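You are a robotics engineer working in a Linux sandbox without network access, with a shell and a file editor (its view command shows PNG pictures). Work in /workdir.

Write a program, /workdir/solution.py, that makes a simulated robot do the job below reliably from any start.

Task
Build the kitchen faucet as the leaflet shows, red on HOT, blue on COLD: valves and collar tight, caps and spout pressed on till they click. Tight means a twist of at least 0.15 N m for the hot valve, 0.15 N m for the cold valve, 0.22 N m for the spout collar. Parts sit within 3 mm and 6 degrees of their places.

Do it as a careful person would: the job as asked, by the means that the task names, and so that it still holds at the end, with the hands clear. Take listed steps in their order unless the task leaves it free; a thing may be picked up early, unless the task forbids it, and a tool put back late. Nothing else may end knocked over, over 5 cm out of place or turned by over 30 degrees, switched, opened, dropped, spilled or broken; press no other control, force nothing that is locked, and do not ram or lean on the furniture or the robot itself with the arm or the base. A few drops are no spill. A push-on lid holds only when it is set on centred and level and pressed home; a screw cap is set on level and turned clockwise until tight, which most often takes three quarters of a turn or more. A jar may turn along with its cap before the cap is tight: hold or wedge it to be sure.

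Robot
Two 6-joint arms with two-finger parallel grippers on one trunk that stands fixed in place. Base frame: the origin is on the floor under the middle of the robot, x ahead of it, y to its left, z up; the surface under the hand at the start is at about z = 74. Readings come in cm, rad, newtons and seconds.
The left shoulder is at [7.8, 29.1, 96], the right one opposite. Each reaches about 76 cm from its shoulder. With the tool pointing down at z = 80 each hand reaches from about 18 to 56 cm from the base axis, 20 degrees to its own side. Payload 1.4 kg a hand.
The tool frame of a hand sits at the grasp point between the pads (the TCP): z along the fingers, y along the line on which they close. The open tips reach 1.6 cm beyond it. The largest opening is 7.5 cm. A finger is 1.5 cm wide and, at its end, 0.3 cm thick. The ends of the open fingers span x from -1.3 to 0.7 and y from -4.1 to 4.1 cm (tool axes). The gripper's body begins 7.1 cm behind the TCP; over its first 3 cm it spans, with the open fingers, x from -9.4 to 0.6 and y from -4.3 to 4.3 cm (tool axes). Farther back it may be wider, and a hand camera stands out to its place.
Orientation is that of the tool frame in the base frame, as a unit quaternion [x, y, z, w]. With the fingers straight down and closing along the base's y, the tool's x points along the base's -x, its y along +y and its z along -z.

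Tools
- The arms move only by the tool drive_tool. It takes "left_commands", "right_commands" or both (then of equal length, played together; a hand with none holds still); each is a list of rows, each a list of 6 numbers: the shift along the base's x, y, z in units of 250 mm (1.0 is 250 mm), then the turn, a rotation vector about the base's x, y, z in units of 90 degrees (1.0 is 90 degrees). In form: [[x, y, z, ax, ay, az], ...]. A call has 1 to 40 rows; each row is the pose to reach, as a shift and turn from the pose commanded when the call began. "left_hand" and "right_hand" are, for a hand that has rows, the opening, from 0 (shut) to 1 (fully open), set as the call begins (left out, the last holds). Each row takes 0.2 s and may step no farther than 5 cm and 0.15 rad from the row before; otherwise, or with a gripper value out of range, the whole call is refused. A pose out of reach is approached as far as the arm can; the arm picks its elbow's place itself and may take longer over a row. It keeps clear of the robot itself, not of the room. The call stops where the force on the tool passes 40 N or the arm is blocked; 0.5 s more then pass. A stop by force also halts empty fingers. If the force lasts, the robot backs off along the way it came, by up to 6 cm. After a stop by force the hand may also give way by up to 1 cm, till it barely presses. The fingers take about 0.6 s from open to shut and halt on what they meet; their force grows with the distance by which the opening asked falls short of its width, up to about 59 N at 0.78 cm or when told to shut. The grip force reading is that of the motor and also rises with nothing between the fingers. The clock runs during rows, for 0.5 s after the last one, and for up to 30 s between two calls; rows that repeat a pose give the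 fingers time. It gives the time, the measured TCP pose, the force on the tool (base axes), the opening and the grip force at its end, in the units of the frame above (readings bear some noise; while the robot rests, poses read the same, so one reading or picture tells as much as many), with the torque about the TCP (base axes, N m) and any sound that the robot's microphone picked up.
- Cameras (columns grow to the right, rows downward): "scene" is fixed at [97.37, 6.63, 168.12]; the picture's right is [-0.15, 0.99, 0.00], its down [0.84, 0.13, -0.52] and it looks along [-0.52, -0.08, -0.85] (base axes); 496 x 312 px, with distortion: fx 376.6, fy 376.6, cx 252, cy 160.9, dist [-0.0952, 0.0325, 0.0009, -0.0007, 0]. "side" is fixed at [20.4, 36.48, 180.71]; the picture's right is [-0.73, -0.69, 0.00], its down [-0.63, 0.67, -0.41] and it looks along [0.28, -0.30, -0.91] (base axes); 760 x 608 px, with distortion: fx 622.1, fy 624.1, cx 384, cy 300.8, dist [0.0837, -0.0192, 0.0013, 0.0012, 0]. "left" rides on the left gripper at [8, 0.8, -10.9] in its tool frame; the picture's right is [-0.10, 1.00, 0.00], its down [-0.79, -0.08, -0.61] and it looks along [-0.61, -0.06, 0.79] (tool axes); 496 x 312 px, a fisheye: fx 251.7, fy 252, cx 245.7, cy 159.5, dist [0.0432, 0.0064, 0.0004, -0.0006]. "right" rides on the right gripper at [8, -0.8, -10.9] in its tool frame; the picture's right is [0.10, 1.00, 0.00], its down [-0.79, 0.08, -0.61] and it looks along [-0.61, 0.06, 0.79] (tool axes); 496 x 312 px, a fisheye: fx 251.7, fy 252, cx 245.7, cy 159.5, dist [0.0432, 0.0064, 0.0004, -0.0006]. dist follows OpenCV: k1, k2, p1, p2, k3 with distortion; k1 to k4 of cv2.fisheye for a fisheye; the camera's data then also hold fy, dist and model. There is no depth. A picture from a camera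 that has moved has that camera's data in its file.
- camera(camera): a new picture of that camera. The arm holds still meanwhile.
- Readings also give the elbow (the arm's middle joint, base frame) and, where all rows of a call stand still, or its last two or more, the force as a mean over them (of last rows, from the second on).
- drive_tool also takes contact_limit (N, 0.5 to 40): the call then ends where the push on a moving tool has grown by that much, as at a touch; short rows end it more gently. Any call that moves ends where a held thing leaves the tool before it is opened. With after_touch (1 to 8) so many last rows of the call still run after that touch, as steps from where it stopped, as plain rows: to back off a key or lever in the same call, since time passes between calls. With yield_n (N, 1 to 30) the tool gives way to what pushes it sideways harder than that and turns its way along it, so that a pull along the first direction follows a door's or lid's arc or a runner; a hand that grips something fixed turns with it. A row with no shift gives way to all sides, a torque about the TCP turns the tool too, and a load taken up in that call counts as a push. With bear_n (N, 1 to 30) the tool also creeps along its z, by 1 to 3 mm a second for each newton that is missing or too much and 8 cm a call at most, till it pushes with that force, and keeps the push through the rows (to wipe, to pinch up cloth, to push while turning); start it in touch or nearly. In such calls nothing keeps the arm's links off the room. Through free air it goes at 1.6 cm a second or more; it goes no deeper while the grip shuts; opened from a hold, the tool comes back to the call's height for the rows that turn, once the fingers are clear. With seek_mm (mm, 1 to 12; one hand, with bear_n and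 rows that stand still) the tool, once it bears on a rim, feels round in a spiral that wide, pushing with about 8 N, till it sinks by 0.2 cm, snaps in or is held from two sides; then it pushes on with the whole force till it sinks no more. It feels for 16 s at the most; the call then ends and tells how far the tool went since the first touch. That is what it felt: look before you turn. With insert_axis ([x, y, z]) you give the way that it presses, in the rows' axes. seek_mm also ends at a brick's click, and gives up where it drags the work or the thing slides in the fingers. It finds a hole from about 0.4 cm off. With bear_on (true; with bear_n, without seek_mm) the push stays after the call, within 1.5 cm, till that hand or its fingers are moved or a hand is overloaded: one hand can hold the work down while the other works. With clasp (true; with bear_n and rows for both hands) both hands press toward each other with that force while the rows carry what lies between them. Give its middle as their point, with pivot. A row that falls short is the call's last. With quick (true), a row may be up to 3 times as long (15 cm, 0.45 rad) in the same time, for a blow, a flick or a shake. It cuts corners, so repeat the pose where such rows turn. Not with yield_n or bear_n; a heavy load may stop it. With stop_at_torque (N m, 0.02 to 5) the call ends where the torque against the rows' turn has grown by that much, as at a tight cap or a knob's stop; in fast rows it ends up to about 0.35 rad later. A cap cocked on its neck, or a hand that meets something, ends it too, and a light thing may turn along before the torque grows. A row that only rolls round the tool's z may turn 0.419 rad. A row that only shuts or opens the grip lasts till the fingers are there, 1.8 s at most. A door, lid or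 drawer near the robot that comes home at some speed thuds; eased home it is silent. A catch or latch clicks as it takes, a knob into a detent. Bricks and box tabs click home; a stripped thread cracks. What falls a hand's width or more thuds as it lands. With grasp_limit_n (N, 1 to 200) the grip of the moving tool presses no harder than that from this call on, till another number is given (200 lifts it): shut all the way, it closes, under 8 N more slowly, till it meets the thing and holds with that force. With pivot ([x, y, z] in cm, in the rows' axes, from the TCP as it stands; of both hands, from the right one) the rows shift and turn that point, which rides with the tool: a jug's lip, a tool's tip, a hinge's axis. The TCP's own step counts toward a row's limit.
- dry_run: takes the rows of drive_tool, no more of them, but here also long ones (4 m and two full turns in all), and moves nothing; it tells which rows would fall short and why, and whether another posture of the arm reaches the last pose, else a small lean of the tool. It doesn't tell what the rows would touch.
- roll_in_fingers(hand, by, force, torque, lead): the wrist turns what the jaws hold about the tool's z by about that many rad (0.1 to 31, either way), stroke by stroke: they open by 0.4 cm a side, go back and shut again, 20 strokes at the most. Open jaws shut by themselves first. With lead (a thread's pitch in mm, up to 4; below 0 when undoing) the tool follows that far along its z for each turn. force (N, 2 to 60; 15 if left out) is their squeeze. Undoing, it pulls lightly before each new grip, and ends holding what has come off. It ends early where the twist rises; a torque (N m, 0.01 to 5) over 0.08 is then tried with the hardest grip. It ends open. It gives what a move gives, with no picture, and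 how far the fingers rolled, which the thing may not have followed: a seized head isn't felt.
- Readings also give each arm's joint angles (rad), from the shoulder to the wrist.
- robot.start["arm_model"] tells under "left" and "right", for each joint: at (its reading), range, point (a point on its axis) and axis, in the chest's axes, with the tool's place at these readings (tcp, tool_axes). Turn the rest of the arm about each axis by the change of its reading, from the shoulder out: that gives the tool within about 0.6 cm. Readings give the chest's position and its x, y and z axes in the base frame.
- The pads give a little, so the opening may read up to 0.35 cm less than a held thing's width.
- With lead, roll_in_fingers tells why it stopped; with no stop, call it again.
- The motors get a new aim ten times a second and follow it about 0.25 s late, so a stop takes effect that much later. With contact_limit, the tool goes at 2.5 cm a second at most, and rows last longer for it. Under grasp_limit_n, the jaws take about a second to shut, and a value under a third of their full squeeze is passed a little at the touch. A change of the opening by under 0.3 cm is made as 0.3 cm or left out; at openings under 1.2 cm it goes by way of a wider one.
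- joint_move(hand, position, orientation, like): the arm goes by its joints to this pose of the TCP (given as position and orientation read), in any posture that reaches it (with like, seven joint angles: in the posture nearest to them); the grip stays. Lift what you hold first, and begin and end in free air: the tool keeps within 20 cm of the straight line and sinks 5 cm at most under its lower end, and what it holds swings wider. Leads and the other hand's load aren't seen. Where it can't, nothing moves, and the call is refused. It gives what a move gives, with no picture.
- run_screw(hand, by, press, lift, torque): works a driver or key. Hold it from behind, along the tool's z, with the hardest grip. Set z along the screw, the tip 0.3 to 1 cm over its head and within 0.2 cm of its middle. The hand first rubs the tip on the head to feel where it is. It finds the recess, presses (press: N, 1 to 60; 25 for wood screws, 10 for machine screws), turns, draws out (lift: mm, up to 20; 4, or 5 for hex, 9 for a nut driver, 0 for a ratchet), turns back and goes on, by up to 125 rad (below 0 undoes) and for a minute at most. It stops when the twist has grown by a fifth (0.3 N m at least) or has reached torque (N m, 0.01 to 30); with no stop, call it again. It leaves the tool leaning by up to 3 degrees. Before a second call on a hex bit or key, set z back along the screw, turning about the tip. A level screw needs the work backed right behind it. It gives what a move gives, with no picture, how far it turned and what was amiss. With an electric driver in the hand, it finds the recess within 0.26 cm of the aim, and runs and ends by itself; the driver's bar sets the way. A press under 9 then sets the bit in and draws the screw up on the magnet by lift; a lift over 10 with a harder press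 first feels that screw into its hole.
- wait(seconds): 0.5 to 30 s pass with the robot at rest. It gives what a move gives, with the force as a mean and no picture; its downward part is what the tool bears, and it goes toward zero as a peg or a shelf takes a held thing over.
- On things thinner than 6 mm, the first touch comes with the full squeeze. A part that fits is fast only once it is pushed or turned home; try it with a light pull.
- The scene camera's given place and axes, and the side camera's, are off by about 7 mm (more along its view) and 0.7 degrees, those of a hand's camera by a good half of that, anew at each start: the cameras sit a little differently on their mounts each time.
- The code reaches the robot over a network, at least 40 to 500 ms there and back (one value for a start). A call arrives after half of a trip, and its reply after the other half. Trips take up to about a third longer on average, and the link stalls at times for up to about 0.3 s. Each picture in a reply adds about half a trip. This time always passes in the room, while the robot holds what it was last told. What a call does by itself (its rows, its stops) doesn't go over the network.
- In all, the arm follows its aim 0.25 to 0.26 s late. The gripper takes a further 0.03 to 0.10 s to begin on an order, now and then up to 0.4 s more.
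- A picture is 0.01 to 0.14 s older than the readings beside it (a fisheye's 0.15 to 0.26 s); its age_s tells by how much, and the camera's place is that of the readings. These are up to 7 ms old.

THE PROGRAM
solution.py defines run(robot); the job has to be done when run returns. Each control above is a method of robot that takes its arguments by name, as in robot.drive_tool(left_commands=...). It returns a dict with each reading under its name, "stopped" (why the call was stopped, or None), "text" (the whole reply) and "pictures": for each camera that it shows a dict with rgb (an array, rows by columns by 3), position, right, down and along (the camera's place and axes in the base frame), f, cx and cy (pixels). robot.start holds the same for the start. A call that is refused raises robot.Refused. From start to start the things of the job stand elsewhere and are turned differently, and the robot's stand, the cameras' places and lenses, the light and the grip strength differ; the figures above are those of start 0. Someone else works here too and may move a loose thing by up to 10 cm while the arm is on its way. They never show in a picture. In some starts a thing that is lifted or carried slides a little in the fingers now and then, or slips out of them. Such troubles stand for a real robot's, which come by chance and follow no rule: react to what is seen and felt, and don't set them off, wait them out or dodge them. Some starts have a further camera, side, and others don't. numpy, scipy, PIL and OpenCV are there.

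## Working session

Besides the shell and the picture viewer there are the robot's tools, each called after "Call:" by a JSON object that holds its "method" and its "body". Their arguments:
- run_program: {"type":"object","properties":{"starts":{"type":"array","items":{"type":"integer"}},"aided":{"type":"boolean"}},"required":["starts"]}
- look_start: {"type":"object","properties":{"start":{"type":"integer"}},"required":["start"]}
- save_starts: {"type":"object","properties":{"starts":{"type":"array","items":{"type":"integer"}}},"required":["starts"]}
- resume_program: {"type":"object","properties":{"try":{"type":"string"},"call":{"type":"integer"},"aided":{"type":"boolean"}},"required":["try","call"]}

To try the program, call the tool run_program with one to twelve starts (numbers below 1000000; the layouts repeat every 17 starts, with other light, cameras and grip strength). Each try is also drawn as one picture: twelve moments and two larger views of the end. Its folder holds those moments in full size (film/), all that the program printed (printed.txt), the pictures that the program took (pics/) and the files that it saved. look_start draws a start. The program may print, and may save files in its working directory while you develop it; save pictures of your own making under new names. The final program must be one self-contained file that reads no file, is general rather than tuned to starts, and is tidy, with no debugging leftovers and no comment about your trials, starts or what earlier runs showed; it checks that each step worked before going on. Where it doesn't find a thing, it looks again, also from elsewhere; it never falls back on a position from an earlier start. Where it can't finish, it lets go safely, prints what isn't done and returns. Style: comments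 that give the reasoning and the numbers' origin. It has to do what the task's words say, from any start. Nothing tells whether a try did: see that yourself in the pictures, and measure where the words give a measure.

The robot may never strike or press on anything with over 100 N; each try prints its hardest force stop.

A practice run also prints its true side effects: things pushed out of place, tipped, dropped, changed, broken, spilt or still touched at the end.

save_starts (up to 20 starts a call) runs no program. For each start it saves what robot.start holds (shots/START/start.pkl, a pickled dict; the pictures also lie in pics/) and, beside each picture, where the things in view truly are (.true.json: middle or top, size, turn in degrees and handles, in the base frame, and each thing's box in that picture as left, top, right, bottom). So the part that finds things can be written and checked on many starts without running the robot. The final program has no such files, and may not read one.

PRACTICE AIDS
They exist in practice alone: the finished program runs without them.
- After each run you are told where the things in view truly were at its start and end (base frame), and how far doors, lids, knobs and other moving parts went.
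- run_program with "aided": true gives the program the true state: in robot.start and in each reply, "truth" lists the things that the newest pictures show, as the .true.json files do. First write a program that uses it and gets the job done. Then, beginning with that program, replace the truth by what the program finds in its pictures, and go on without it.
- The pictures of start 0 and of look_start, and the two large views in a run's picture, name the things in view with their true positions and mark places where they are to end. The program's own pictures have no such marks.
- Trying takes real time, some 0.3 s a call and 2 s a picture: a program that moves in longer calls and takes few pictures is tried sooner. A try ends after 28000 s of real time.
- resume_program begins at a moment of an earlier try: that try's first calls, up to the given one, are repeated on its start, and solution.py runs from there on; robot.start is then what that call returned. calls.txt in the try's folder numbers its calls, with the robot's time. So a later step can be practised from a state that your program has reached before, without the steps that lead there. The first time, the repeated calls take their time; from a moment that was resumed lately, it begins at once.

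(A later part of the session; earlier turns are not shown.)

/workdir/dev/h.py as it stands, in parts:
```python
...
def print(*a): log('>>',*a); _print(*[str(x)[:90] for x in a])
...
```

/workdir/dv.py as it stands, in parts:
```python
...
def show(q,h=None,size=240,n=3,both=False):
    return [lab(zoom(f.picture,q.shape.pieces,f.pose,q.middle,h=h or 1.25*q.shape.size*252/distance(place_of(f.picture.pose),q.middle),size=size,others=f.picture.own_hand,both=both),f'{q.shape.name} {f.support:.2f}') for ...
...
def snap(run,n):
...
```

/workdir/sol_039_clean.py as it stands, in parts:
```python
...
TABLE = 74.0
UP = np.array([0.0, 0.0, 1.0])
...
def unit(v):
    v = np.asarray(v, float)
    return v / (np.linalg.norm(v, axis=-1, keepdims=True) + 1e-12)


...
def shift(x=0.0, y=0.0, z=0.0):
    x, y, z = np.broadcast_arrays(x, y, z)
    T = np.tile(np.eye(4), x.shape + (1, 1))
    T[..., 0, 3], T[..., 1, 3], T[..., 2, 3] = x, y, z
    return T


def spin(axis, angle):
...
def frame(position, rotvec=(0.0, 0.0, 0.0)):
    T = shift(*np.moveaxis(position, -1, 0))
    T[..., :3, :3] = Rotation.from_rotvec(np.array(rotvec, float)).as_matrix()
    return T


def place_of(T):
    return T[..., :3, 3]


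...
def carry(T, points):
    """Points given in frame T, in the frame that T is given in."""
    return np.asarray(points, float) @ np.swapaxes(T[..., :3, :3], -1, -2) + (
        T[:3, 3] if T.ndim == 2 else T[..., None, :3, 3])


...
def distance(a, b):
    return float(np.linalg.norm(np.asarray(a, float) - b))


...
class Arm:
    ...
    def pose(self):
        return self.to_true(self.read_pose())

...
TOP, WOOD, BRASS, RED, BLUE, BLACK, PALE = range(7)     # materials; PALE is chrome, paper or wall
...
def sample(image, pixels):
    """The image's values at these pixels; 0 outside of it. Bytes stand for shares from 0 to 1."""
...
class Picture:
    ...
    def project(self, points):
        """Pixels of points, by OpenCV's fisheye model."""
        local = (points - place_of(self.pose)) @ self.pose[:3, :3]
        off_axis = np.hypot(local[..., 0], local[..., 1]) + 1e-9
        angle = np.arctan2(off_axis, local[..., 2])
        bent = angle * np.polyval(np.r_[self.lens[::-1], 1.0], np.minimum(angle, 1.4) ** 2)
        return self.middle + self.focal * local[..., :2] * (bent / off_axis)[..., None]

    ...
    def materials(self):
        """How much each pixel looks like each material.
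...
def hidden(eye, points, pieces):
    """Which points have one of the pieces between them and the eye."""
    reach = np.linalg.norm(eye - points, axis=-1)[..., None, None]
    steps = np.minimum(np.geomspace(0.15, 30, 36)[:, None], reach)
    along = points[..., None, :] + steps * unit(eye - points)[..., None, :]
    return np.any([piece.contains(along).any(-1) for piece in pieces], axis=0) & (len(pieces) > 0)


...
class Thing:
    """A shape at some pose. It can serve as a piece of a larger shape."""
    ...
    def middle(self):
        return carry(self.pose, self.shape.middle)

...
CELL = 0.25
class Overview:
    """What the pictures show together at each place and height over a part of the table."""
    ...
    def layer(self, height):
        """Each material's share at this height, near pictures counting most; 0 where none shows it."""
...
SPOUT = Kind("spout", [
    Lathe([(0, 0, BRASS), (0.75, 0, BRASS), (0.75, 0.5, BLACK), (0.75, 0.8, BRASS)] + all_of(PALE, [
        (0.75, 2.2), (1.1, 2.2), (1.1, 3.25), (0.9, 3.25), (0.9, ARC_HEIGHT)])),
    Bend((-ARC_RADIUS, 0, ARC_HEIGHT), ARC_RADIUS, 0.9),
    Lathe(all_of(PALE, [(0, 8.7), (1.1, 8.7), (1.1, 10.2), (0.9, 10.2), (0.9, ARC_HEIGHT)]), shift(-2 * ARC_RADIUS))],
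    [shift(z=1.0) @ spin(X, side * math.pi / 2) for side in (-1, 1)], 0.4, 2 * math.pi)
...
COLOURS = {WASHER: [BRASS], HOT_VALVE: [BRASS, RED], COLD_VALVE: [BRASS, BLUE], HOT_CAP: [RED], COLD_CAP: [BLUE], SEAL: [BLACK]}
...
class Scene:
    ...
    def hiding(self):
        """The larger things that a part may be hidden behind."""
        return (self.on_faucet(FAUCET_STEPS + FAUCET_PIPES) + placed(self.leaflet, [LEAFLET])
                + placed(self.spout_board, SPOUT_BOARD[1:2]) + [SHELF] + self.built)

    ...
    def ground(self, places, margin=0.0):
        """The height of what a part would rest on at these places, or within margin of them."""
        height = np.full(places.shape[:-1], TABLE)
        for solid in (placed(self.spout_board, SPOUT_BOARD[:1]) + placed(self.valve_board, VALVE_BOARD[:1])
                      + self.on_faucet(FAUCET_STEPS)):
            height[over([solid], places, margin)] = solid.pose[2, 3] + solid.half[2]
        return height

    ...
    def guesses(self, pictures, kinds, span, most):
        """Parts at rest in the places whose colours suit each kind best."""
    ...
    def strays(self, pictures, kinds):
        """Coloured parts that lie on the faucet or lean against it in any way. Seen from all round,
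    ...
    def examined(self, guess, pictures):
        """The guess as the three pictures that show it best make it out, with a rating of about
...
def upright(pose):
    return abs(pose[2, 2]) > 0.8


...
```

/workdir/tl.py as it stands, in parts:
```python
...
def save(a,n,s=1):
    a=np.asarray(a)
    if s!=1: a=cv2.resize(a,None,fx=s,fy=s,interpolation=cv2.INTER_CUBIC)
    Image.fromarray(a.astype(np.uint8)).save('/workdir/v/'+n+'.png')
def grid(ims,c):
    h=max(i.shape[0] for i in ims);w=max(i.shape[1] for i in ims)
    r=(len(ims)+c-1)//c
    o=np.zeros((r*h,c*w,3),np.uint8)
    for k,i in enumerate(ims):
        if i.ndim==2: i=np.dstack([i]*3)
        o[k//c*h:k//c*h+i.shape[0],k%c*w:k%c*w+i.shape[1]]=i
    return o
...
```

View /workdir/v/s.png

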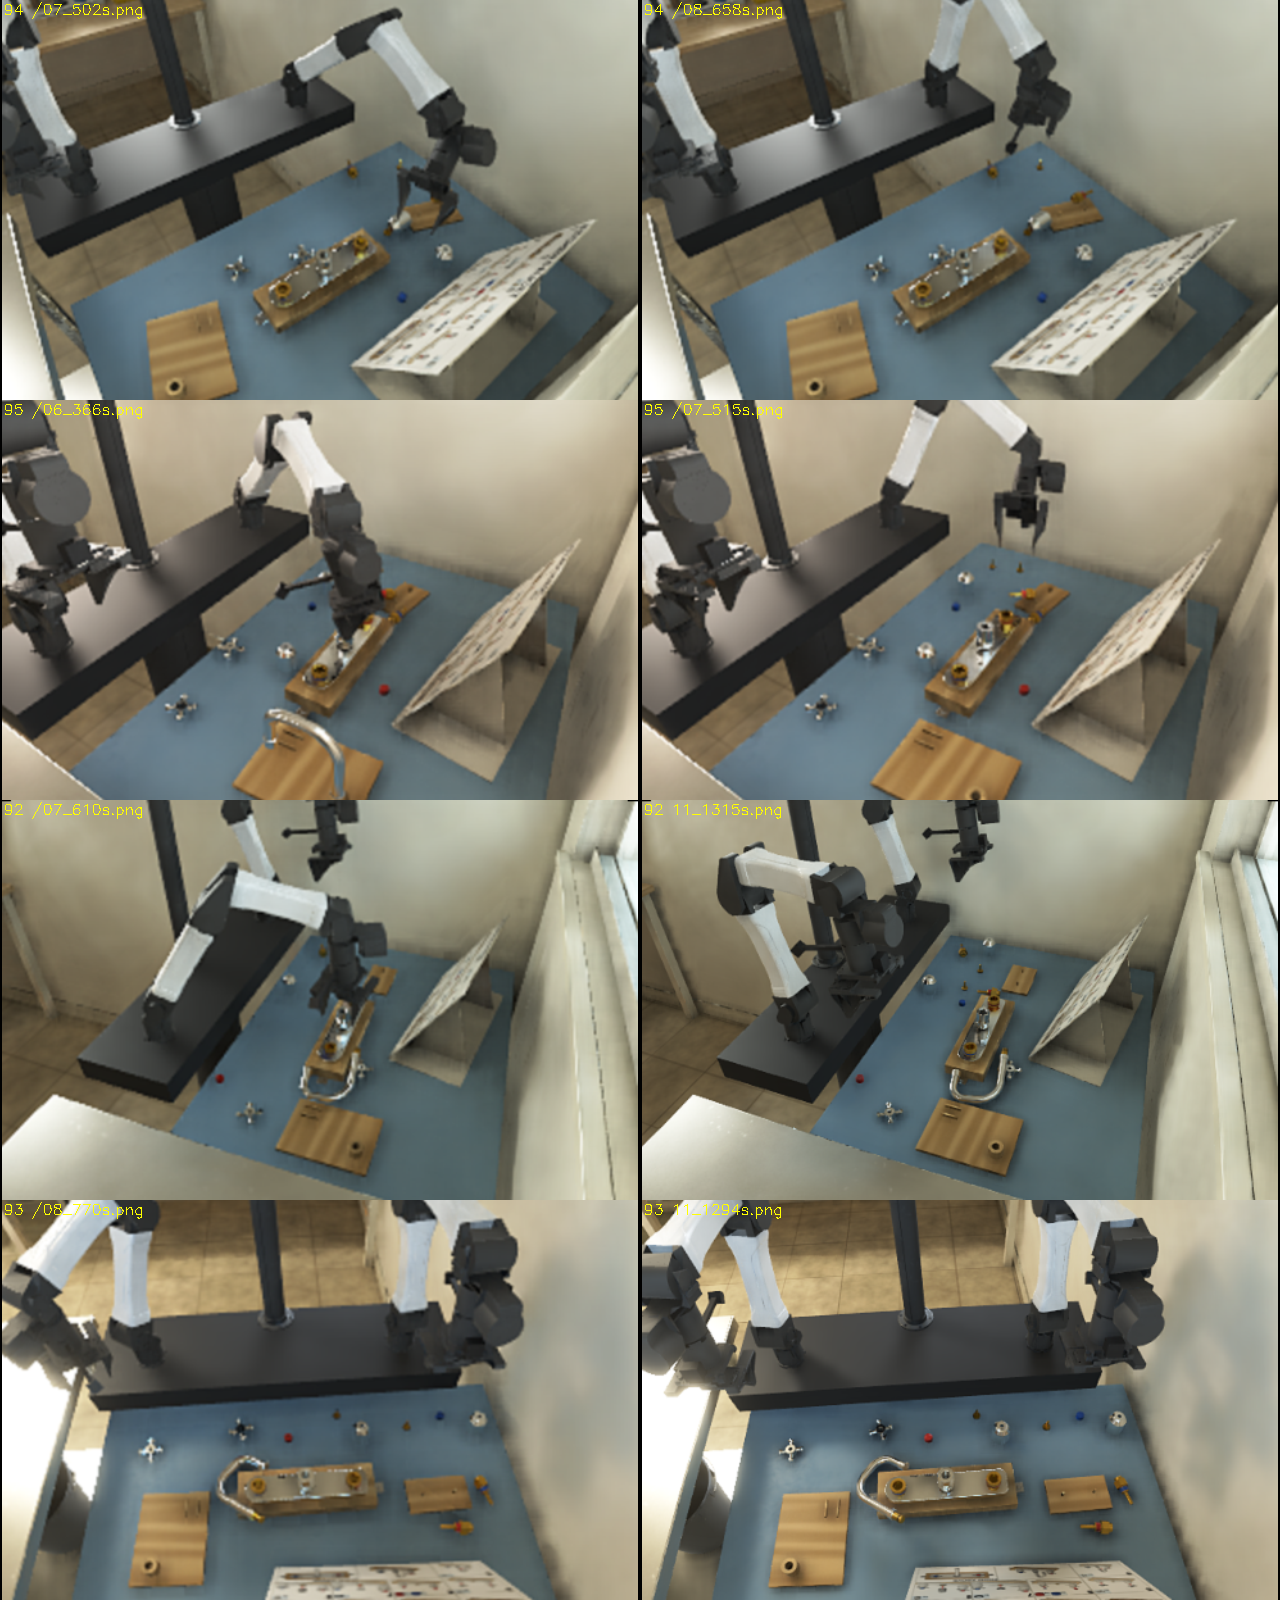

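```bash
cd /workdir && cat src/40_see.py && sed -n '/^class Overview/,$p' src/45_fit.py && grep -n "def located" -A22 src/45_fit.py
```

```text
# ------------------------------------------------------------------ pictures

CAMERA_PITCH = math.radians(37.6)    # the hand cameras look this far off the fingers' direction
TOP, WOOD, BRASS, RED, BLUE, BLACK, PALE = range(7)     # materials; PALE is chrome, paper or wall


def ramp(x, low, high):
    return np.clip((x - low) / (high - low), 0, 1)


def sample(image, pixels):
    """The image's values at these pixels; 0 outside of it. Bytes stand for shares from 0 to 1."""
    shape = pixels.shape[:-1] + image.shape[2:]
    if not pixels.size:
        return np.zeros(shape, np.float32)
    grid = pixels.astype(np.float32).reshape(-1, pixels.shape[-2], 2)
    values = cv2.remap(image, grid[..., 0], grid[..., 1], cv2.INTER_LINEAR).reshape(shape)
    return values / np.float32(255) if image.dtype == np.uint8 else values


class Picture:
    """A picture of a hand camera, with where that camera was."""

    def __init__(self, arm, data):
        self.arm, self.opening, self.read_tool = arm, arm.width, arm.read_pose()
        self.rgb = np.asarray(data["rgb"])
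        self.focal, self.middle = np.array([data["f"], data["fy"]]), np.array([data["cx"], data["cy"]])
        self.lens = np.asarray(data["dist"], float)
        self.reckon()

    @property
    def smooth(self):
        return cv2.GaussianBlur(self.rgb.astype(np.float32), (0, 0), 0.6)

    def reckon(self):
        """Work out the camera's pose from the arm's readings; play is how good that is (cm)."""
        self.put(self.arm.to_true(self.read_tool) @ self.arm.mount, 0.12)
        self.free, self.plain = self.hand_masks()

    def put(self, pose, play):
        self.pose, self.play, self.tool = pose, play, pose @ inverse(self.arm.mount)
        self.own_hand = [Fingers(self.opening, self.tool)]

    def project(self, points):
        """Pixels of points, by OpenCV's fisheye model."""
        local = (points - place_of(self.pose)) @ self.pose[:3, :3]
        off_axis = np.hypot(local[..., 0], local[..., 1]) + 1e-9
        angle = np.arctan2(off_axis, local[..., 2])
        bent = angle * np.polyval(np.r_[self.lens[::-1], 1.0], np.minimum(angle, 1.4) ** 2)
        return self.middle + self.focal * local[..., :2] * (bent / off_axis)[..., None]

    def hand_masks(self):
        """Two masks: 0 where the hand's own fingers and body are, and 0 where their edges are."""
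        free, plain = np.full((2,) + self.rgb.shape[:2], 255, np.uint8)
        body = [(FINGER_NEAR_EDGE, y, -6.0) for y in np.linspace(-6.5, 6.5, 8)] + [(-9, 14, -9), (-9, -14, -9)]
        outlines = [np.round(self.project(carry(self.tool, piece))).astype(np.int32)
                    for piece in [body] + Fingers(self.opening).outlines]
        for outline in outlines:
            cv2.fillPoly(free, [outline], 0.0)
        cv2.polylines(cv2.fillPoly(plain, outlines[:1], 0.0), outlines, False, 0.0)
        return [cv2.erode(mask, np.ones((size, size)), borderValue=0) for mask, size in ((free, 5), (plain, 3))]

    def without(self, clouds):
        """A copy in which the outline round each cloud of points doesn't count."""
        other = copy.copy(self)
        other.materials, other.free = self.materials, self.free.copy()
        for cloud in clouds:
            cv2.fillConvexPoly(other.free, cv2.convexHull(np.round(self.project(cloud)).astype(np.int32)), 0.0)
        return other

    def materials(self):
        """How much each pixel looks like each material.

        Ratios of the colour channels don't change in shadows, and taken against those of the
        blue table they don't change with the camera's colour cast either."""
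        logs = np.log(self.smooth + 4)
        warm = logs[..., 0] - logs[..., 2]
        green = logs[..., 1] - (logs[..., 0] + logs[..., 2]) / 2
        light = logs.mean(2)
        seen = self.free > 0
        table = seen & (warm < np.percentile(warm[seen], 3) + 0.15)
        warm, green, light = (c - np.median(c[table]) for c in (warm, green, light))
        coloured = ramp(warm, 0.5, 0.9)
        brass = ramp(green, 0.1, 0.25) * coloured
        red = ramp(-green, 0.2, 0.45) * ramp(warm, 0.3, 0.7)
        blue = ramp(-warm, 0.25, 0.55)
        black = ramp(-light, 0.6, 1.1) * (1 - np.maximum(coloured, blue))
        top = (1 - ramp(np.abs(warm), 0.1, 0.25)) * (1 - black) * (1 - ramp(light, 0.35, 0.6))
        wood = coloured * (1 - np.maximum(brass, red))
        pale = ramp(1 - top - black - blue - cv2.dilate(coloured, np.ones((3, 3))), 0, 1) * ramp(light, -0.5, -0.1)
        return (255 * np.dstack([top, wood, brass, red, blue, black, pale])).astype(np.uint8)


def viewpoint(arm, target, azimuth, slant, away):
    """Tool poses whose camera sees target from that side, slant off the vertical and away cm off.

    The target comes into the picture's upper part, which the fingers leave free."""
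    tool = pointing(azimuth, slant - CAMERA_PITCH + 0.38)
    camera = target - away * pointing(azimuth, slant)[..., :3, 2]
    return shift(*np.moveaxis(camera - place_of(tool @ arm.mount), -1, 0)) @ tool
class Overview:
    """What the pictures show together at each place and height over a part of the table."""

    def __init__(self, pictures, low, high, cell=CELL, ground=None, trust=lambda eye, points: 1.0, doubt=0.03):
        """Heights count from ground(places) if that is given, else from the floor.
        trust(eye, points) tells how much a picture from there says about these points.
        doubt speaks against every material as much as that many pictures from 30 cm."""
        self.pictures, self.trust, self.doubt, self.cell, self.layers = pictures, trust, doubt, cell, {}
        self.grid = np.stack(np.meshgrid(*[np.arange(a, b, cell) for a, b in zip(low, high)], indexing="ij"), -1)
        self.ground = ground(self.grid) if ground else np.zeros(self.grid.shape[:2])

    def layer(self, height):
        """Each material's share at this height, near pictures counting most; 0 where none shows it."""
        if height not in self.layers:
            points = np.dstack([self.grid, self.ground + height])
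            total, weights = np.zeros(points.shape[:2] + (PALE + 1,), np.float32), np.full(points.shape[:2], self.doubt)
            for picture in self.pictures:
                # Weights change slowly, so every fourth cell will do for them.
                eye, few = place_of(picture.pose), points[2::4, 2::4]
                coarse = (30 / np.linalg.norm(few - eye, axis=-1)) ** 3 * sample(np.full_like(picture.free, 255), picture.project(few))
                coarse[coarse <= 0.1] = 0
                coarse[coarse > 0.1] *= self.trust(eye, few[coarse > 0.1])
                weight = cv2.resize(coarse, points.shape[1::-1])
                seen = weight > 0.02
                pixels = np.full(points.shape[:2] + (2,), -9.0)
                pixels[seen] = picture.project(points[seen])
                weight = (weight * sample(picture.free, pixels)).astype(np.float32)
                total += sample(picture.materials, pixels) * weight[..., None]
                weights += weight
            self.layers[height] = (total / weights[..., None]).astype(np.float32)
        return self.layers[height]

    def match(self, pattern, yaw):
        """Score of a pattern (rows of x, y, height, material, weight) laid on each place."""
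        cells = np.round(pattern[:, :2] @ spin(Z, yaw)[:2, :2].T / self.cell).astype(int)
        reach, score = np.abs(cells).max(), 0
        for height, material in np.unique(pattern[:, 2:4], axis=0):
            mine = (pattern[:, 2] == height) & (pattern[:, 3] == material)
            kernel = np.zeros((2 * reach + 1,) * 2, np.float32)
            np.add.at(kernel, tuple((cells[mine] + reach).T), pattern[mine, 4])
            layer = np.ascontiguousarray(self.layer(height)[..., int(material)])
            score = score + cv2.filter2D(layer, -1, kernel, borderType=cv2.BORDER_CONSTANT)
        return score

    def best(self, pattern, yaws, allowed, least, otherwise):
        """The pose on the floor of the pattern's best place, if it scores at least that."""
        scores = np.where(allowed, [self.match(pattern, yaw) for yaw in yaws], -np.inf)
        k, i, j = np.unravel_index(scores.argmax(), scores.shape)
        return shift(*self.grid[i, j]) @ spin(Z, yaws[k]) if scores[k, i, j] >= least else otherwise


def patch(half_x, half_y, height, material, weight, at=(0.0, 0.0), hole=(0.0, 0.0)):
    """Pattern rows for a rectangle, or a frame round a hole, whose weights add up to weight."""
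    x, y = (v.ravel() for v in np.meshgrid(np.arange(-half_x, half_x + 0.01, CELL), np.arange(-half_y, half_y + 0.01, CELL)))
    kept = (np.abs(x) >= hole[0]) | (np.abs(y) >= hole[1])
    return np.stack(np.broadcast_arrays(x[kept] + at[0], y[kept] + at[1], height, material, weight / kept.sum()), -1)


def ring(inner, outer, height, material, weight):
    """Pattern rows for a ring, whose weights add up to weight."""
    rows = patch(outer, outer, height, material, 1.0)
    radii = np.hypot(rows[:, 0], rows[:, 1])
    rows = rows[(inner <= radii) & (radii < outer)]
    rows[:, 4] = weight / len(rows)
    return rows
294:    def located(self, pictures, spread, others=(), pivot=None):
295-        """The thing at the pose that suits all pictures, each counted by what it is sure of."""
296-        pivot = shift(*self.middle) if pivot is None else pivot
297-        thing = self
298-        for leeway in (spread, np.minimum(spread, spread_of(0.15, 0.05))):
299-            fits = [Fit(thing, picture, thing.pose @ inverse(self.pose) @ pivot, leeway, others) for picture in pictures]
300-            fits = [fit for fit in fits if fit.support > 0]
301-            total, pull = np.diag(spread ** -2), np.zeros(6)
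302-            for fit in fits:
303-                weight = np.linalg.inv(fit.doubt) * (fit.support / max(f.support for f in fits)) ** 4
304-                total, pull = total + weight, pull + weight @ offset(pivot, fit.pivot)
305-            move = np.linalg.solve(total, pull)
306-            thing = Thing(self.shape, pivot @ frame(move[:3], move[3:]) @ inverse(pivot) @ self.pose)
307-        thing.fits = fits
308-        thing.support = sum(fit.support * fit.count for fit in fits) / (sum(fit.count for fit in fits) + 5)
309-        return thing
310-
311-
312-def spread_of(shifts, turns):
313-    return np.r_[np.broadcast_to(shifts, 3), np.broadcast_to(turns, 3)]
314-
315-
316-# ------------------------------------------------------------------ searching the table
```

```bash
cd /workdir && cat > dev/s1.py <<'E'
from dv import *
for run,a,b in (('040_start92',33,47),('040_start92',50,62),('040_start93',64,79),('040_start93',82,111)):
    P=[snap(run,n) for n in range(a,b+1)]; P=[p for p in P if p.tag=='search']; S=P[-1].S; S.loose=[q for q in S.loose if q.shape is not SPOUT]
    t=[t for p in P for t in p.truth if 'swan' in t['name']][-1]; c=carry(P[-1].G,t['centre']); print(run,len(P),'truth',c,t['yaw'],t['tilt'])
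    G=S.guesses(P,[SPOUT],(c[:2]-24,c[:2]+24),6)
    for g in G:
        if distance(g.middle[:2],c[:2])<8:
            e=S.examined(g,P); print('   ',g.middle,'axis',g.pose[:3,2],'side',g.pose[2,1].round(),'->',round(e.rating,2),e.middle,e.pose[:3,2])
E
time python3 - < dev/s1.py
```

```text
040_start92 12 truth [ 45.2  -20.47  75.9 ] 98.0 98
    [ 46.2  -20.72  78.05] axis [-0.26 -0.97  0.  ] side -1.0 -> 0.47 [ 45.82 -20.78  78.85] [-0.18 -0.97 -0.16]
    [ 48.2  -13.22  78.05] axis [-0.5  -0.87  0.  ] side -1.0 -> 0.0 [ 48.2  -13.22  78.05] [-0.5  -0.87  0.  ]
    [ 46.2  -20.72  78.05] axis [ 0. -1.  0.] side 1.0 -> 0.92 [ 44.74 -20.56  78.09] [ 0.05 -1.   -0.04]
    [ 48.7  -14.72  78.05] axis [-0.97  0.26  0.  ] side 1.0 -> 0.0 [ 48.7  -14.72  78.05] [-0.97  0.26  0.  ]
040_start92 12 truth [ 45.2  -20.47  75.9 ] 98.0 98
    [ 46.2  -20.72  78.05] axis [-0.26 -0.97  0.  ] side -1.0 -> 0.0 [ 46.2  -20.72  78.05] [-0.26 -0.97  0.  ]
    [ 46.2  -20.72  78.05] axis [-0.26 -0.97  0.  ] side 1.0 -> 0.6 [ 45.93 -20.76  77.69] [-0.06 -1.    0.02]
040_start93 12 truth [36.55 -6.88 77.3 ] 35.0 107
    [34.05 -5.13 78.05] axis [ 0.5  -0.87  0.  ] side 1.0 -> 0.54 [34.21 -5.03 78.61] [ 0.34 -0.94 -0.04]
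040_start93 30 truth [36.55 -6.88 77.3 ] 35.0 107
    [31.55 -9.88 82.5 ] axis [0. 0. 1.] side 0.0 -> 0.46 [31.95 -9.56 82.71] [-0.03  0.04  1.  ]
    [42.55 -1.63 78.05] axis [-0.5  -0.87  0.  ] side -1.0 -> 0.0 [42.55 -1.63 78.05] [-0.5  -0.87  0.  ]
    [ 35.8  -10.13  75.  ] axis [-0.5   0.87  0.  ] side -1.0 -> 0.0 [ 35.8  -10.13  75.  ] [-0.5   0.87  0.  ]
    [34.05 -5.38 78.05] axis [ 0.26 -0.97  0.  ] side 1.0 -> 0.63 [34.04 -4.96 79.14] [ 0.2  -0.91 -0.36]
real	0m13.108s
user	0m13.343s
sys	0m0.196s
```

```bash
cd /workdir && cat > dev/s2.py <<'E'
from dv import *
COLOURS[SPOUT]=[PALE,BRASS]
ims=[]
for run,a,b in (('040_start92',33,47),('040_start92',50,62),('040_start93',64,79),('040_start93',82,111)):
    P=[snap(run,n) for n in range(a,b+1)]; P=[p for p in P if p.tag=='search']; S=P[-1].S; S.loose=[q for q in S.loose if q.shape is not SPOUT]
    t=[t for p in P for t in p.truth if 'swan' in t['name']][-1]; c=carry(P[-1].G,t['centre']); print(run,len(P),'truth',c,t['yaw'],t['tilt'])
    P=[p for p in P if sample(p.free,p.project(c[None]))[0]>.5]; t0=time.time()
    G=S.strays(P,[SPOUT]); E=sorted([S.examined(g,P) for g in G],key=lambda e:-e.rating); print(len(P),time.time()-t0)
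    for e in E[:4]: print('   ',round(e.rating,2),e.middle,e.pose[:3,2])
    if E: ims+=show(E[0],size=320,n=2)
save(grid(ims,4),'s')
E
time python3 - < dev/s2.py
```

```text
040_start92 12 truth [ 45.2  -20.47  75.9 ] 98.0 98
7 9.56864857673645
    0.69 [ 48.   -25.76  75.21] [ 0.59 -0.2  -0.78]
    0.5 [ 57.07 -14.6   87.9 ] [ 0.22 -0.19  0.96]
    0.0 [55.84  0.56 80.67] [0.66 0.71 0.23]
    0.0 [56.41 -0.67 79.8 ] [ 1.    0.05 -0.08]
040_start92 12 truth [ 45.2  -20.47  75.9 ] 98.0 98
10 13.823238611221313
    0.84 [39.92 -3.13 85.83] [ 0.02 -0.98 -0.18]
    0.7 [ 40.01 -12.08  84.59] [0.03 1.   0.01]
    0.68 [41.77 -6.86 84.65] [ 0.24 -0.9  -0.37]
    0.61 [54.69 -9.53 83.33] [ 0.54 -0.1   0.83]
040_start93 12 truth [36.55 -6.88 77.3 ] 35.0 107
12 13.589963912963867
    0.0 [50.54 15.   86.4 ] [ 0.96 -0.27  0.01]
    0.0 [47.98 12.21 88.82] [ 0.87  0.34 -0.34]
    0.0 [49.68 16.65 87.15] [0.94 0.28 0.17]
    0.0 [50.75 18.57 87.34] [ 0.3  -0.22  0.93]
040_start93 30 truth [36.55 -6.88 77.3 ] 35.0 107
14 12.997718095779419
    0.26 [47.12 16.91 87.58] [ 0.05 -0.48  0.87]
    0.0 [50.2  15.55 86.23] [ 0.11 -0.02  0.99]
    0.0 [50.04 24.03 83.65] [ 0.49 -0.86 -0.12]
    0.0 [46.52 15.02 88.  ] [0.4  0.01 0.92]
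real	0m51.492s
user	0m52.186s
sys	0m0.489s
```

View /workdir/v/s.png

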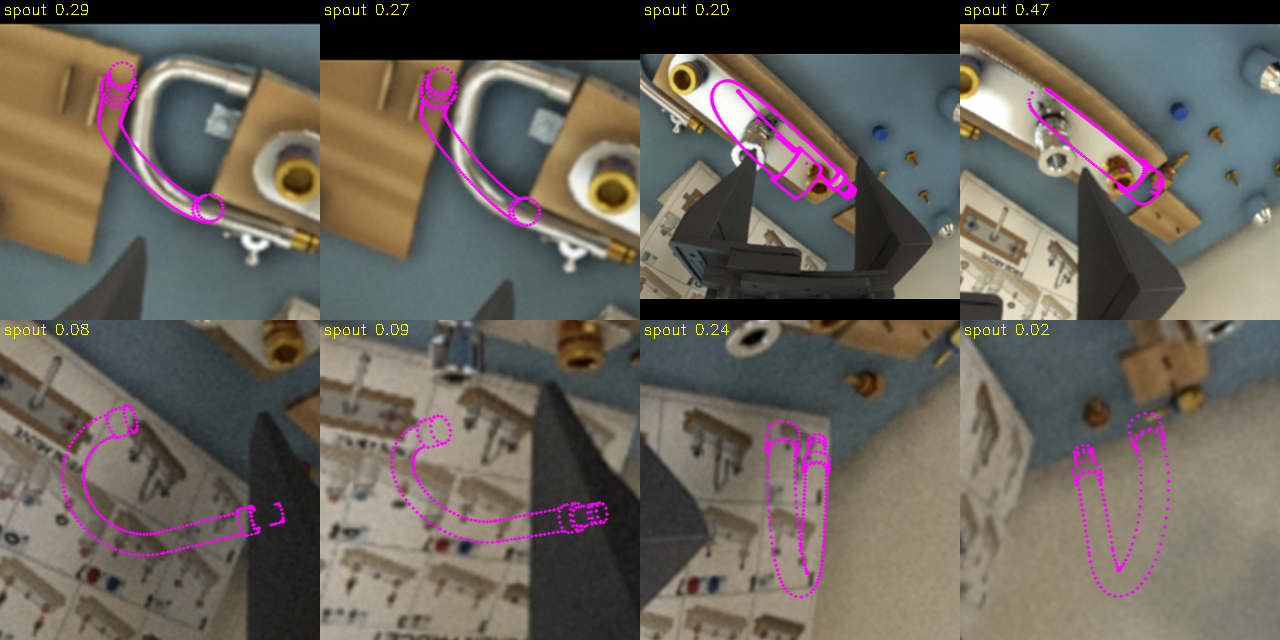

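```bash
cd /workdir && sed -n '/^class Fit/,/^class Thing/p' src/45_fit.py && head -30 src/10_geo.py
```

```text
class Fit:
    """The pose at which a thing's edges lie best on those in a picture.

    The thing may be off by about spread: three shifts (cm) along and three turns (rad) about the
    axes of pivot. Afterwards, support is the share of its edges that were found, count how many
    were in view, and doubt the covariance of the pivot's pose."""

    def __init__(self, thing, picture, pivot, spread, others=()):
        self.picture, self.pose, self.pivot, self.support, self.count = picture, thing.pose, pivot, 0.0, 0
        ray = (place_of(pivot) - place_of(picture.pose)) @ pivot[:3, :3]
        pixel = np.linalg.norm(ray) / picture.focal[0]
        wide = np.clip(2.5 * (spread[:3].max() + 2 * spread[3:5].max()) / pixel, 3, 14)
        # The first round starts from many poses, since any edge nearby can trap a single one.
        for width, tries, blurs in ((wide, 60, np.geomspace(wide / 3, 0.8, 7)), (4, 1, (1.5, 1, 0.8, 0.7)),
                                    (2.5, 1, (0.7, 0.6, 0.6))):
            where, clear, motion = edges_near(picture, thing.shape.pieces, self.pose, self.pivot, width, others)
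            if len(where) < 8:
                self.support = 0.0
                return
            so_far = offset(pivot, self.pivot)
            moves = np.random.default_rng(0).normal(size=(tries, 6)) * spread * (np.arange(tries) > 0)[:, None]
            for blur in blurs:
                match = clear * np.exp(-0.5 * ((where - (moves @ motion.T)[..., None]) / blur) ** 2)
                aim, weight = where[np.arange(len(where)), match.argmax(-1)], 0.5 * match.max(-1) / blur ** 2
                sureness = (motion.T * weight[:, None]) @ motion
                pull = (weight * aim) @ motion - so_far / spread ** 2
                moves = np.linalg.solve(sureness + np.diag(spread ** -2), pull[..., None])[..., 0]
            match = (clear * np.exp(-0.5 * ((where - (moves @ motion.T)[..., None]) / 0.8) ** 2)).max(-1)
            best = np.argmax(match.sum(1) - (((moves + so_far) / spread) ** 2).sum(1))
            self.pivot = self.pivot @ frame(moves[best, :3], moves[best, 3:])
            self.pose = self.pivot @ inverse(pivot) @ thing.pose
            self.support, self.count = match[best].mean(), len(where)
        # A third of a pixel of bias in the outline spoils the distance and lean of a small thing.
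        bias = pixel / 3 / thing.shape.size
        self.doubt = np.linalg.inv(sureness[best] + 0.1 * np.eye(6)) + np.diag(np.repeat([picture.play, bias + 0.002], 3) ** 2)
        self.doubt[:3, :3] += np.outer(ray, ray) * bias ** 2


class Shape:
    """Pieces that belong together, with the middle and the radius of the whole."""

    def __init__(self, pieces, middle, size):
        self.pieces, self.middle, self.size = pieces, np.array(middle, float), size


class Thing:
import contextlib
import copy
import functools
import itertools
import math
from collections import Counter

import cv2
import numpy as np
from scipy import ndimage
from scipy.optimize import least_squares
from scipy.spatial.transform import Rotation

TABLE = 74.0
UP = np.array([0.0, 0.0, 1.0])
X, Y, Z = 0, 1, 2


# ------------------------------------------------------------------ poses
# A pose is a 4 x 4 matrix. Most helpers also take stacks of them.

def unit(v):
    v = np.asarray(v, float)
    return v / (np.linalg.norm(v, axis=-1, keepdims=True) + 1e-12)


def beyond(v, slack):
    """The vector, shortened by slack."""
    return unit(v) * max(np.linalg.norm(v) - slack, 0.0)
```

```bash
cd /workdir && cat > dev/s3.py <<'E'
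from dv import *
def propped(self, guess, pictures):
    dice, kind = np.random.default_rng(0), guess.shape
    poses = frame(guess.middle + dice.normal(0, (1.8, 1.8, 0), (1500, 3)), dice.normal(0, (0, 0, 0.25), (1500, 3))) @ shift(*-guess.middle) @ guess.pose
    own = dice.choice(kind.points, 100)
    points, middles = carry(poses, own), carry(poses, [kind.middle])
    slopes = np.array(list(itertools.product(np.arange(-8, 9) * 0.07, repeat=2)))
    rises = ((self.ground(points) + 0.2 - points[..., 2])[..., None] - (points - middles)[..., :2] @ slopes.T).max(1)
    poses = frame(middles[:, 0] + rises.min(1)[:, None] * UP, np.cross(np.c_[slopes, 0 * slopes[:, 0]][rises.argmin(1)], UP)) @ frame(-middles[:, 0]) @ poses
    points = carry(poses, own)
    pale = sum(sample(p.materials[..., PALE], p.project(points)) * sample(p.free, p.project(points)) for p in pictures).mean(1)
    return [Thing(kind, pose) for pose in poses[np.argsort(-pale)[:4]]], np.sort(pale)[::-1][:4]/len(pictures)
ims=[]
for run,a,b in (('040_start92',33,47),('040_start92',50,62),('040_start93',64,79),('040_start93',82,111)):
    P=[snap(run,n) for n in range(a,b+1)]; P=[p for p in P if p.tag=='search']; S=P[-1].S; S.loose=[q for q in S.loose if q.shape is not SPOUT]
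    t=[t for p in P for t in p.truth if 'swan' in t['name']][-1]; c=carry(P[-1].G,t['centre']); print(run,len(P),'truth',c,t['yaw'],t['tilt'])
    G=S.guesses(P,[SPOUT],(c[:2]-24,c[:2]+24),6); E=[]; t0=time.time()
    for g in G:
        if not upright(g.pose) and np.ptp(S.ground(carry(g.pose,SPOUT.points),1.0))>0:
            H,sc=propped(S,g,P); es=[S.examined(h,P) for h in H]; E+=es
            if distance(g.middle[:2],c[:2])<8: print('  ',g.middle,sc,[round(float(e.rating),2) for e in es],H[0].middle,H[0].pose[:3,2])
    E.sort(key=lambda e:-e.rating); print(len(E),time.time()-t0)
    for e in E[:3]: print('   ',round(e.rating,2),e.middle,e.pose[:3,2])
    ims+=show(E[0],size=320,n=2)
save(grid(ims,4),'s')
E
time python3 - < dev/s3.py
```

```text
040_start92 12 truth [ 45.2  -20.47  75.9 ] 98.0 98
   [ 46.2  -20.72  78.05] [0.4 0.4 0.4 0.4] [0.47, 0.0, 0.45, 0.44] [ 46.48 -20.22  77.29] [-0.17 -0.97 -0.16]
   [ 48.2  -13.22  78.05] [0.59 0.58 0.57 0.56] [0.0, 0.0, 0.0, 0.0] [47.28 -7.87 78.59] [-0.32 -0.91  0.27]
   [ 46.2  -20.72  78.05] [0.43 0.43 0.43 0.42] [0.58, 0.74, 0.6, 0.93] [ 43.64 -20.66  77.16] [ 0.5  -0.85 -0.17]
   [ 48.7  -14.72  78.05] [0.62 0.6  0.6  0.59] [0.0, 0.41, 0.43, 0.0] [49.04 -9.55 78.09] [-0.79  0.42  0.45]
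32 8.350134372711182
    0.93 [ 44.26 -20.03  77.87] [-0.03 -1.    0.07]
    0.74 [ 43.68 -19.94  77.74] [ 0.24 -0.96 -0.13]
    0.6 [ 43.49 -20.63  78.05] [ 0.41 -0.87 -0.29]
040_start92 12 truth [ 45.2  -20.47  75.9 ] 98.0 98
   [ 46.2  -20.72  78.05] [0.39 0.39 0.39 0.39] [0.57, 0.53, 0.55, 0.54] [ 46.42 -19.36  77.2 ] [ 0.03 -1.   -0.09]
   [ 46.2  -20.72  78.05] [0.4  0.4  0.37 0.37] [0.91, 0.67, 0.9, 0.92] [ 44.45 -20.54  76.76] [ 0.32 -0.93 -0.18]
36 8.776993036270142
    0.92 [ 45.42 -19.76  75.28] [-0.01 -1.    0.02]
    0.91 [ 45.08 -20.36  76.19] [ 0.07 -0.99 -0.15]
    0.9 [ 45.48 -19.79  75.25] [-0.02 -1.    0.01]
040_start93 12 truth [36.55 -6.88 77.3 ] 35.0 107
   [34.05 -5.13 78.05] [0.56 0.56 0.56 0.55] [0.56, 0.56, 0.54, 0.62] [34.78 -6.05 77.47] [ 0.27 -0.96 -0.04]
48 7.419423580169678
    0.62 [34.78 -6.14 78.03] [ 0.27 -0.95 -0.16]
    0.56 [34.78 -5.89 77.32] [ 0.22 -0.98 -0.02]
    0.56 [35.12 -6.03 77.24] [ 0.33 -0.94 -0.05]
040_start93 30 truth [36.55 -6.88 77.3 ] 35.0 107
   [42.55 -1.63 78.05] [0.32 0.31 0.31 0.31] [0.55, 0.51, 0.56, 0.54] [41.41 -2.31 78.26] [-0.35 -0.92  0.16]
   [ 35.8  -10.13  75.  ] [0.24 0.23 0.23 0.23] [0.0, 0.0, 0.0, 0.0] [37.2  -8.26 76.83] [-0.48  0.83  0.27]
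   [34.05 -5.38 78.05] [0.29 0.29 0.29 0.28] [0.65, 0.61, 0.59, 0.62] [34.55 -6.67 77.47] [ 0.39 -0.92  0.01]
48 15.609203338623047
    0.65 [34.08 -6.57 77.45] [ 0.49 -0.87 -0.07]
    0.62 [34.16 -6.19 78.94] [ 0.26 -0.85 -0.45]
    0.61 [34.53 -6.64 78.87] [ 0.22 -0.92 -0.32]
real	0m50.113s
user	0m48.160s
sys	0m7.281s
```

View /workdir/v/s.png

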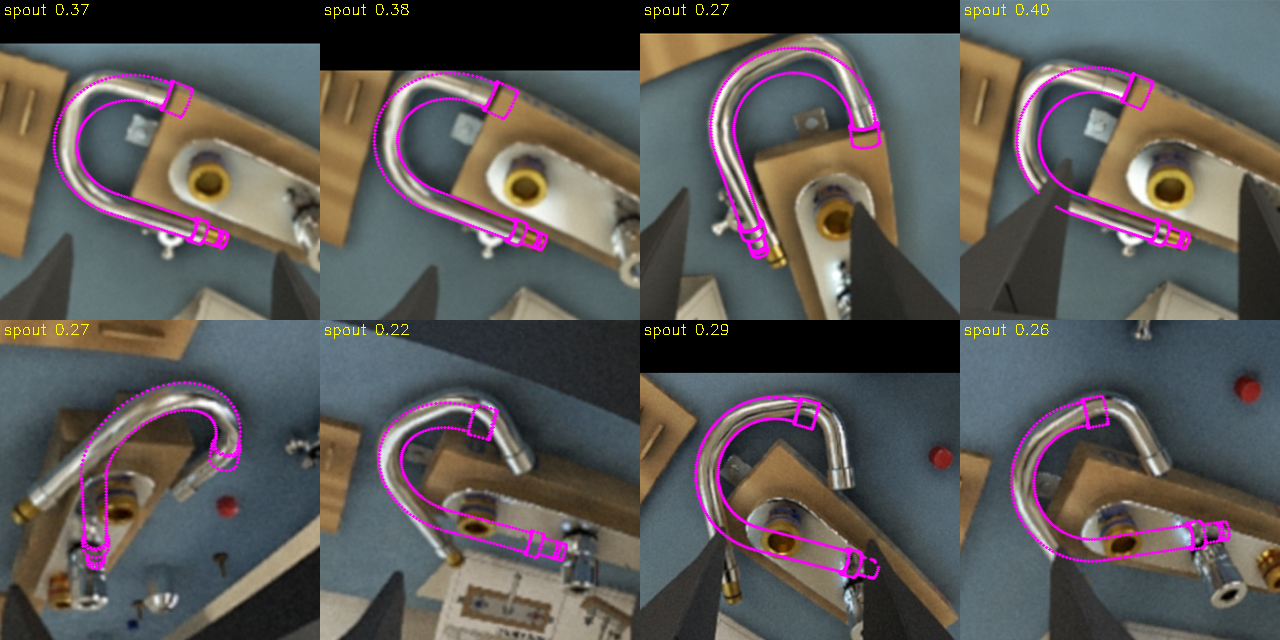

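```bash
cd /workdir && cat > dev/s3.py <<'E'
from dv import *
def propped(self, pictures, span):
    dice = np.random.default_rng(0)
    tube = np.r_[[(0, 0, z) for z in np.arange(3, 10.7, 1.0)], [(-5.5+5.5*math.cos(a), 0, 10.7+5.5*math.sin(a)) for a in np.arange(0, 3.5, 0.18)]]
    out = unit(np.cross(np.gradient(tube, axis=0), (0, 1, 0)))
    probes = np.r_[tube, tube + 1.8 * out, tube - 1.8 * out, [(0, 0, 0.3), (0, 0, 1.2), (0, 0, 1.8)]] - SPOUT.middle
    n=len(tube); weights = np.r_[np.full(n, 1 / n), np.full(2 * n, -0.5 / n), [0.08] * 3]; materials = [PALE] * (3 * n) + [BRASS] * 3
    slopes = np.array(list(itertools.product(np.arange(-8, 9) * 0.07, repeat=2)))
    low, high = np.r_[span[0], TABLE], np.r_[span[1], TABLE + 10]
    view = Overview(pictures, *span, doubt=0.7, trust=lambda eye, points: ~hidden(eye, points, self.hiding()))
    shares = np.stack([view.layer(h) for h in np.arange(low[2], high[2], CELL)], 2)
    def score(poses):
        cells = np.clip(np.round((carry(poses, probes) - low) / CELL).astype(int), 0, np.array(shares.shape[:3]) - 1)
        return shares[cells[..., 0], cells[..., 1], cells[..., 2], materials] @ weights
    N=30000
    poses = frame(dice.uniform(low, high, (N, 3))) @ spin(Z, dice.uniform(0, 7, N)) @ spin(X, dice.choice([-1, 1], N) * math.pi / 2)
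    points, middles = carry(poses, probes[np.r_[0:n:2,-3]]), place_of(poses)[:, None]
    rises = ((self.ground(points) + 0.9 - points[..., 2])[..., None].astype('f') - ((points - middles)[..., :2].astype('f') @ slopes.T.astype('f'))).max(1)
    poses = frame(middles[:, 0] + rises.min(1)[:, None] * UP, np.cross(np.c_[slopes, 0 * slopes[:, 0]][rises.argmin(1)], UP)) @ frame(-middles[:, 0]) @ poses
    scores = score(poses)
    for count, step in zip(np.geomspace(5000, 200, 40).astype(int), np.geomspace(1.0, 0.15, 40)):
        kept = np.argsort(-scores)[:count]
        tried = poses[kept] @ frame(dice.normal(0, step / 1.5, (count, 3)), dice.normal(0, step / 8, (count, 3)))
        new = score(tried)
        poses, scores = np.where((new > scores[kept])[:, None, None], tried, poses[kept]), np.maximum(new, scores[kept])
    res=[]; ends = carry(poses, probes[[0,n//2,n-1]])
    for _ in range(5):
        k=scores.argmax(); res.append((scores[k],Thing(SPOUT, poses[k] @ shift(*-SPOUT.middle))))
        scores[np.linalg.norm(ends - ends[k], axis=-1).max(1) < 3] = -1
    return res
ims=[]
for run,a,b in (('040_start92',33,47),('040_start92',50,62),('040_start93',64,79),('040_start93',82,111)):
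    P=[snap(run,n) for n in range(a,b+1)]; P=[p for p in P if p.tag=='search']; S=P[-1].S; S.loose=[q for q in S.loose if q.shape is not SPOUT]
    t=[t for p in P for t in p.truth if 'swan' in t['name']][-1]; c=carry(P[-1].G,t['centre']); print(run,len(P),'truth',c,t['yaw'],t['tilt'])
    t0=time.time(); R=propped(S,P,carry(S.faucet.pose,[(-18,-30,0),(18,30,0)])[:,:2]); print(time.time()-t0); E=[]
    for sc,g in R:
        e=S.examined(g,P); E.append(e); print('   ',round(sc,2),g.middle,g.pose[:3,2],round(e.rating,2),e.middle,e.pose[:3,2])
    ims+=show(max(E,key=lambda e:e.rating),size=320,n=2)
save(grid(ims,4),'s')
E
time python3 - < dev/s3.py
```

```text
040_start92 12 truth [ 45.2  -20.47  75.9 ] 98.0 98
5.565194129943848
    0.78 [ 44.68 -20.54  76.84] [ 0.05 -1.   -0.05] 0.91 [ 44.24 -20.56  77.66] [ 0.04 -1.   -0.03]
    0.68 [ 45.86 -20.62  74.8 ] [ 0.16 -0.97 -0.16] 1.01 [ 45.38 -20.43  74.72] [ 0.12 -0.98 -0.15]
    0.66 [ 46.09 -21.22  73.2 ] [-0.16 -0.99  0.04] 0.78 [ 45.82 -20.72  73.19] [-0.   -1.    0.03]
    0.59 [ 44.56 -20.59  76.82] [ 0.18 -0.97 -0.17] 0.58 [ 44.05 -21.11  77.43] [ 0.3  -0.92 -0.26]
    0.53 [ 43.73 -21.24  77.2 ] [ 0.57 -0.8  -0.18] 0.56 [ 43.3  -20.65  77.83] [ 0.5  -0.83 -0.25]
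040_start92 12 truth [ 45.2  -20.47  75.9 ] 98.0 98
5.477524518966675
    0.97 [ 44.61 -20.52  76.73] [ 0.12 -0.97 -0.2 ] 0.97 [ 45.08 -20.41  75.92] [ 0.09 -0.99 -0.14]
    0.76 [ 45.44 -20.62  75.52] [-0.12 -0.99  0.05] 0.84 [ 45.46 -20.28  77.36] [ 0.07 -0.99 -0.09]
    0.7 [ 45.51 -21.03  74.87] [ 0.19 -0.95 -0.24] 0.85 [ 44.85 -20.5   76.37] [ 0.09 -0.98 -0.19]
    0.69 [ 44.79 -21.29  76.68] [ 0.21 -0.93 -0.31] 0.6 [ 44.82 -21.04  76.69] [ 0.15 -0.93 -0.33]
    0.65 [ 45.75 -20.93  76.37] [-0.22 -0.95 -0.2 ] 0.57 [ 45.34 -20.87  76.73] [-0.11 -0.94 -0.33]
040_start93 12 truth [36.55 -6.88 77.3 ] 35.0 107
5.5860090255737305
    0.73 [36.36 -6.84 77.75] [-0.6  -0.75 -0.28] 1.05 [36.4  -6.85 77.72] [-0.6  -0.75 -0.28]
    0.52 [36.52 -6.78 77.7 ] [-0.63 -0.74 -0.25] 0.61 [36.33 -6.8  77.76] [-0.59 -0.76 -0.27]
    0.49 [36.06 -6.56 76.93] [-0.36 -0.93 -0.04] 0.61 [35.9  -6.45 78.19] [-0.39 -0.88 -0.29]
    0.47 [35.4  -6.16 76.51] [ 0.19 -0.98  0.01] 0.82 [35.02 -6.62 77.63] [ 0.06 -0.99 -0.14]
    0.45 [37.14 -7.73 77.18] [-0.96 -0.23 -0.17] 0.54 [37.17 -7.87 77.3 ] [-0.96 -0.24 -0.16]
040_start93 30 truth [36.55 -6.88 77.3 ] 35.0 107
9.83471417427063
    0.82 [36.16 -6.91 78.1 ] [-0.61 -0.76 -0.22] 1.07 [36.54 -6.66 77.31] [-0.59 -0.75 -0.3 ]
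    0.68 [36.61 -7.25 76.32] [-0.82 -0.58 -0.02] 0.89 [36.63 -7.04 76.29] [-0.71 -0.7  -0.05]
    0.57 [35.98 -6.86 76.75] [-0.39 -0.91 -0.15] 0.69 [36.45 -6.67 77.88] [-0.42 -0.85 -0.32]
    0.57 [36.82 -7.93 77.42] [-0.93 -0.28 -0.23] 0.58 [37.19 -7.7  77.33] [-0.9  -0.35 -0.26]
    0.52 [34.78 -6.53 77.16] [ 0.07 -0.98 -0.18] 0.7 [34.93 -6.28 77.2 ] [ 0.17 -0.97 -0.18]
real	0m37.686s
user	0m35.768s
sys	0m3.324s
```

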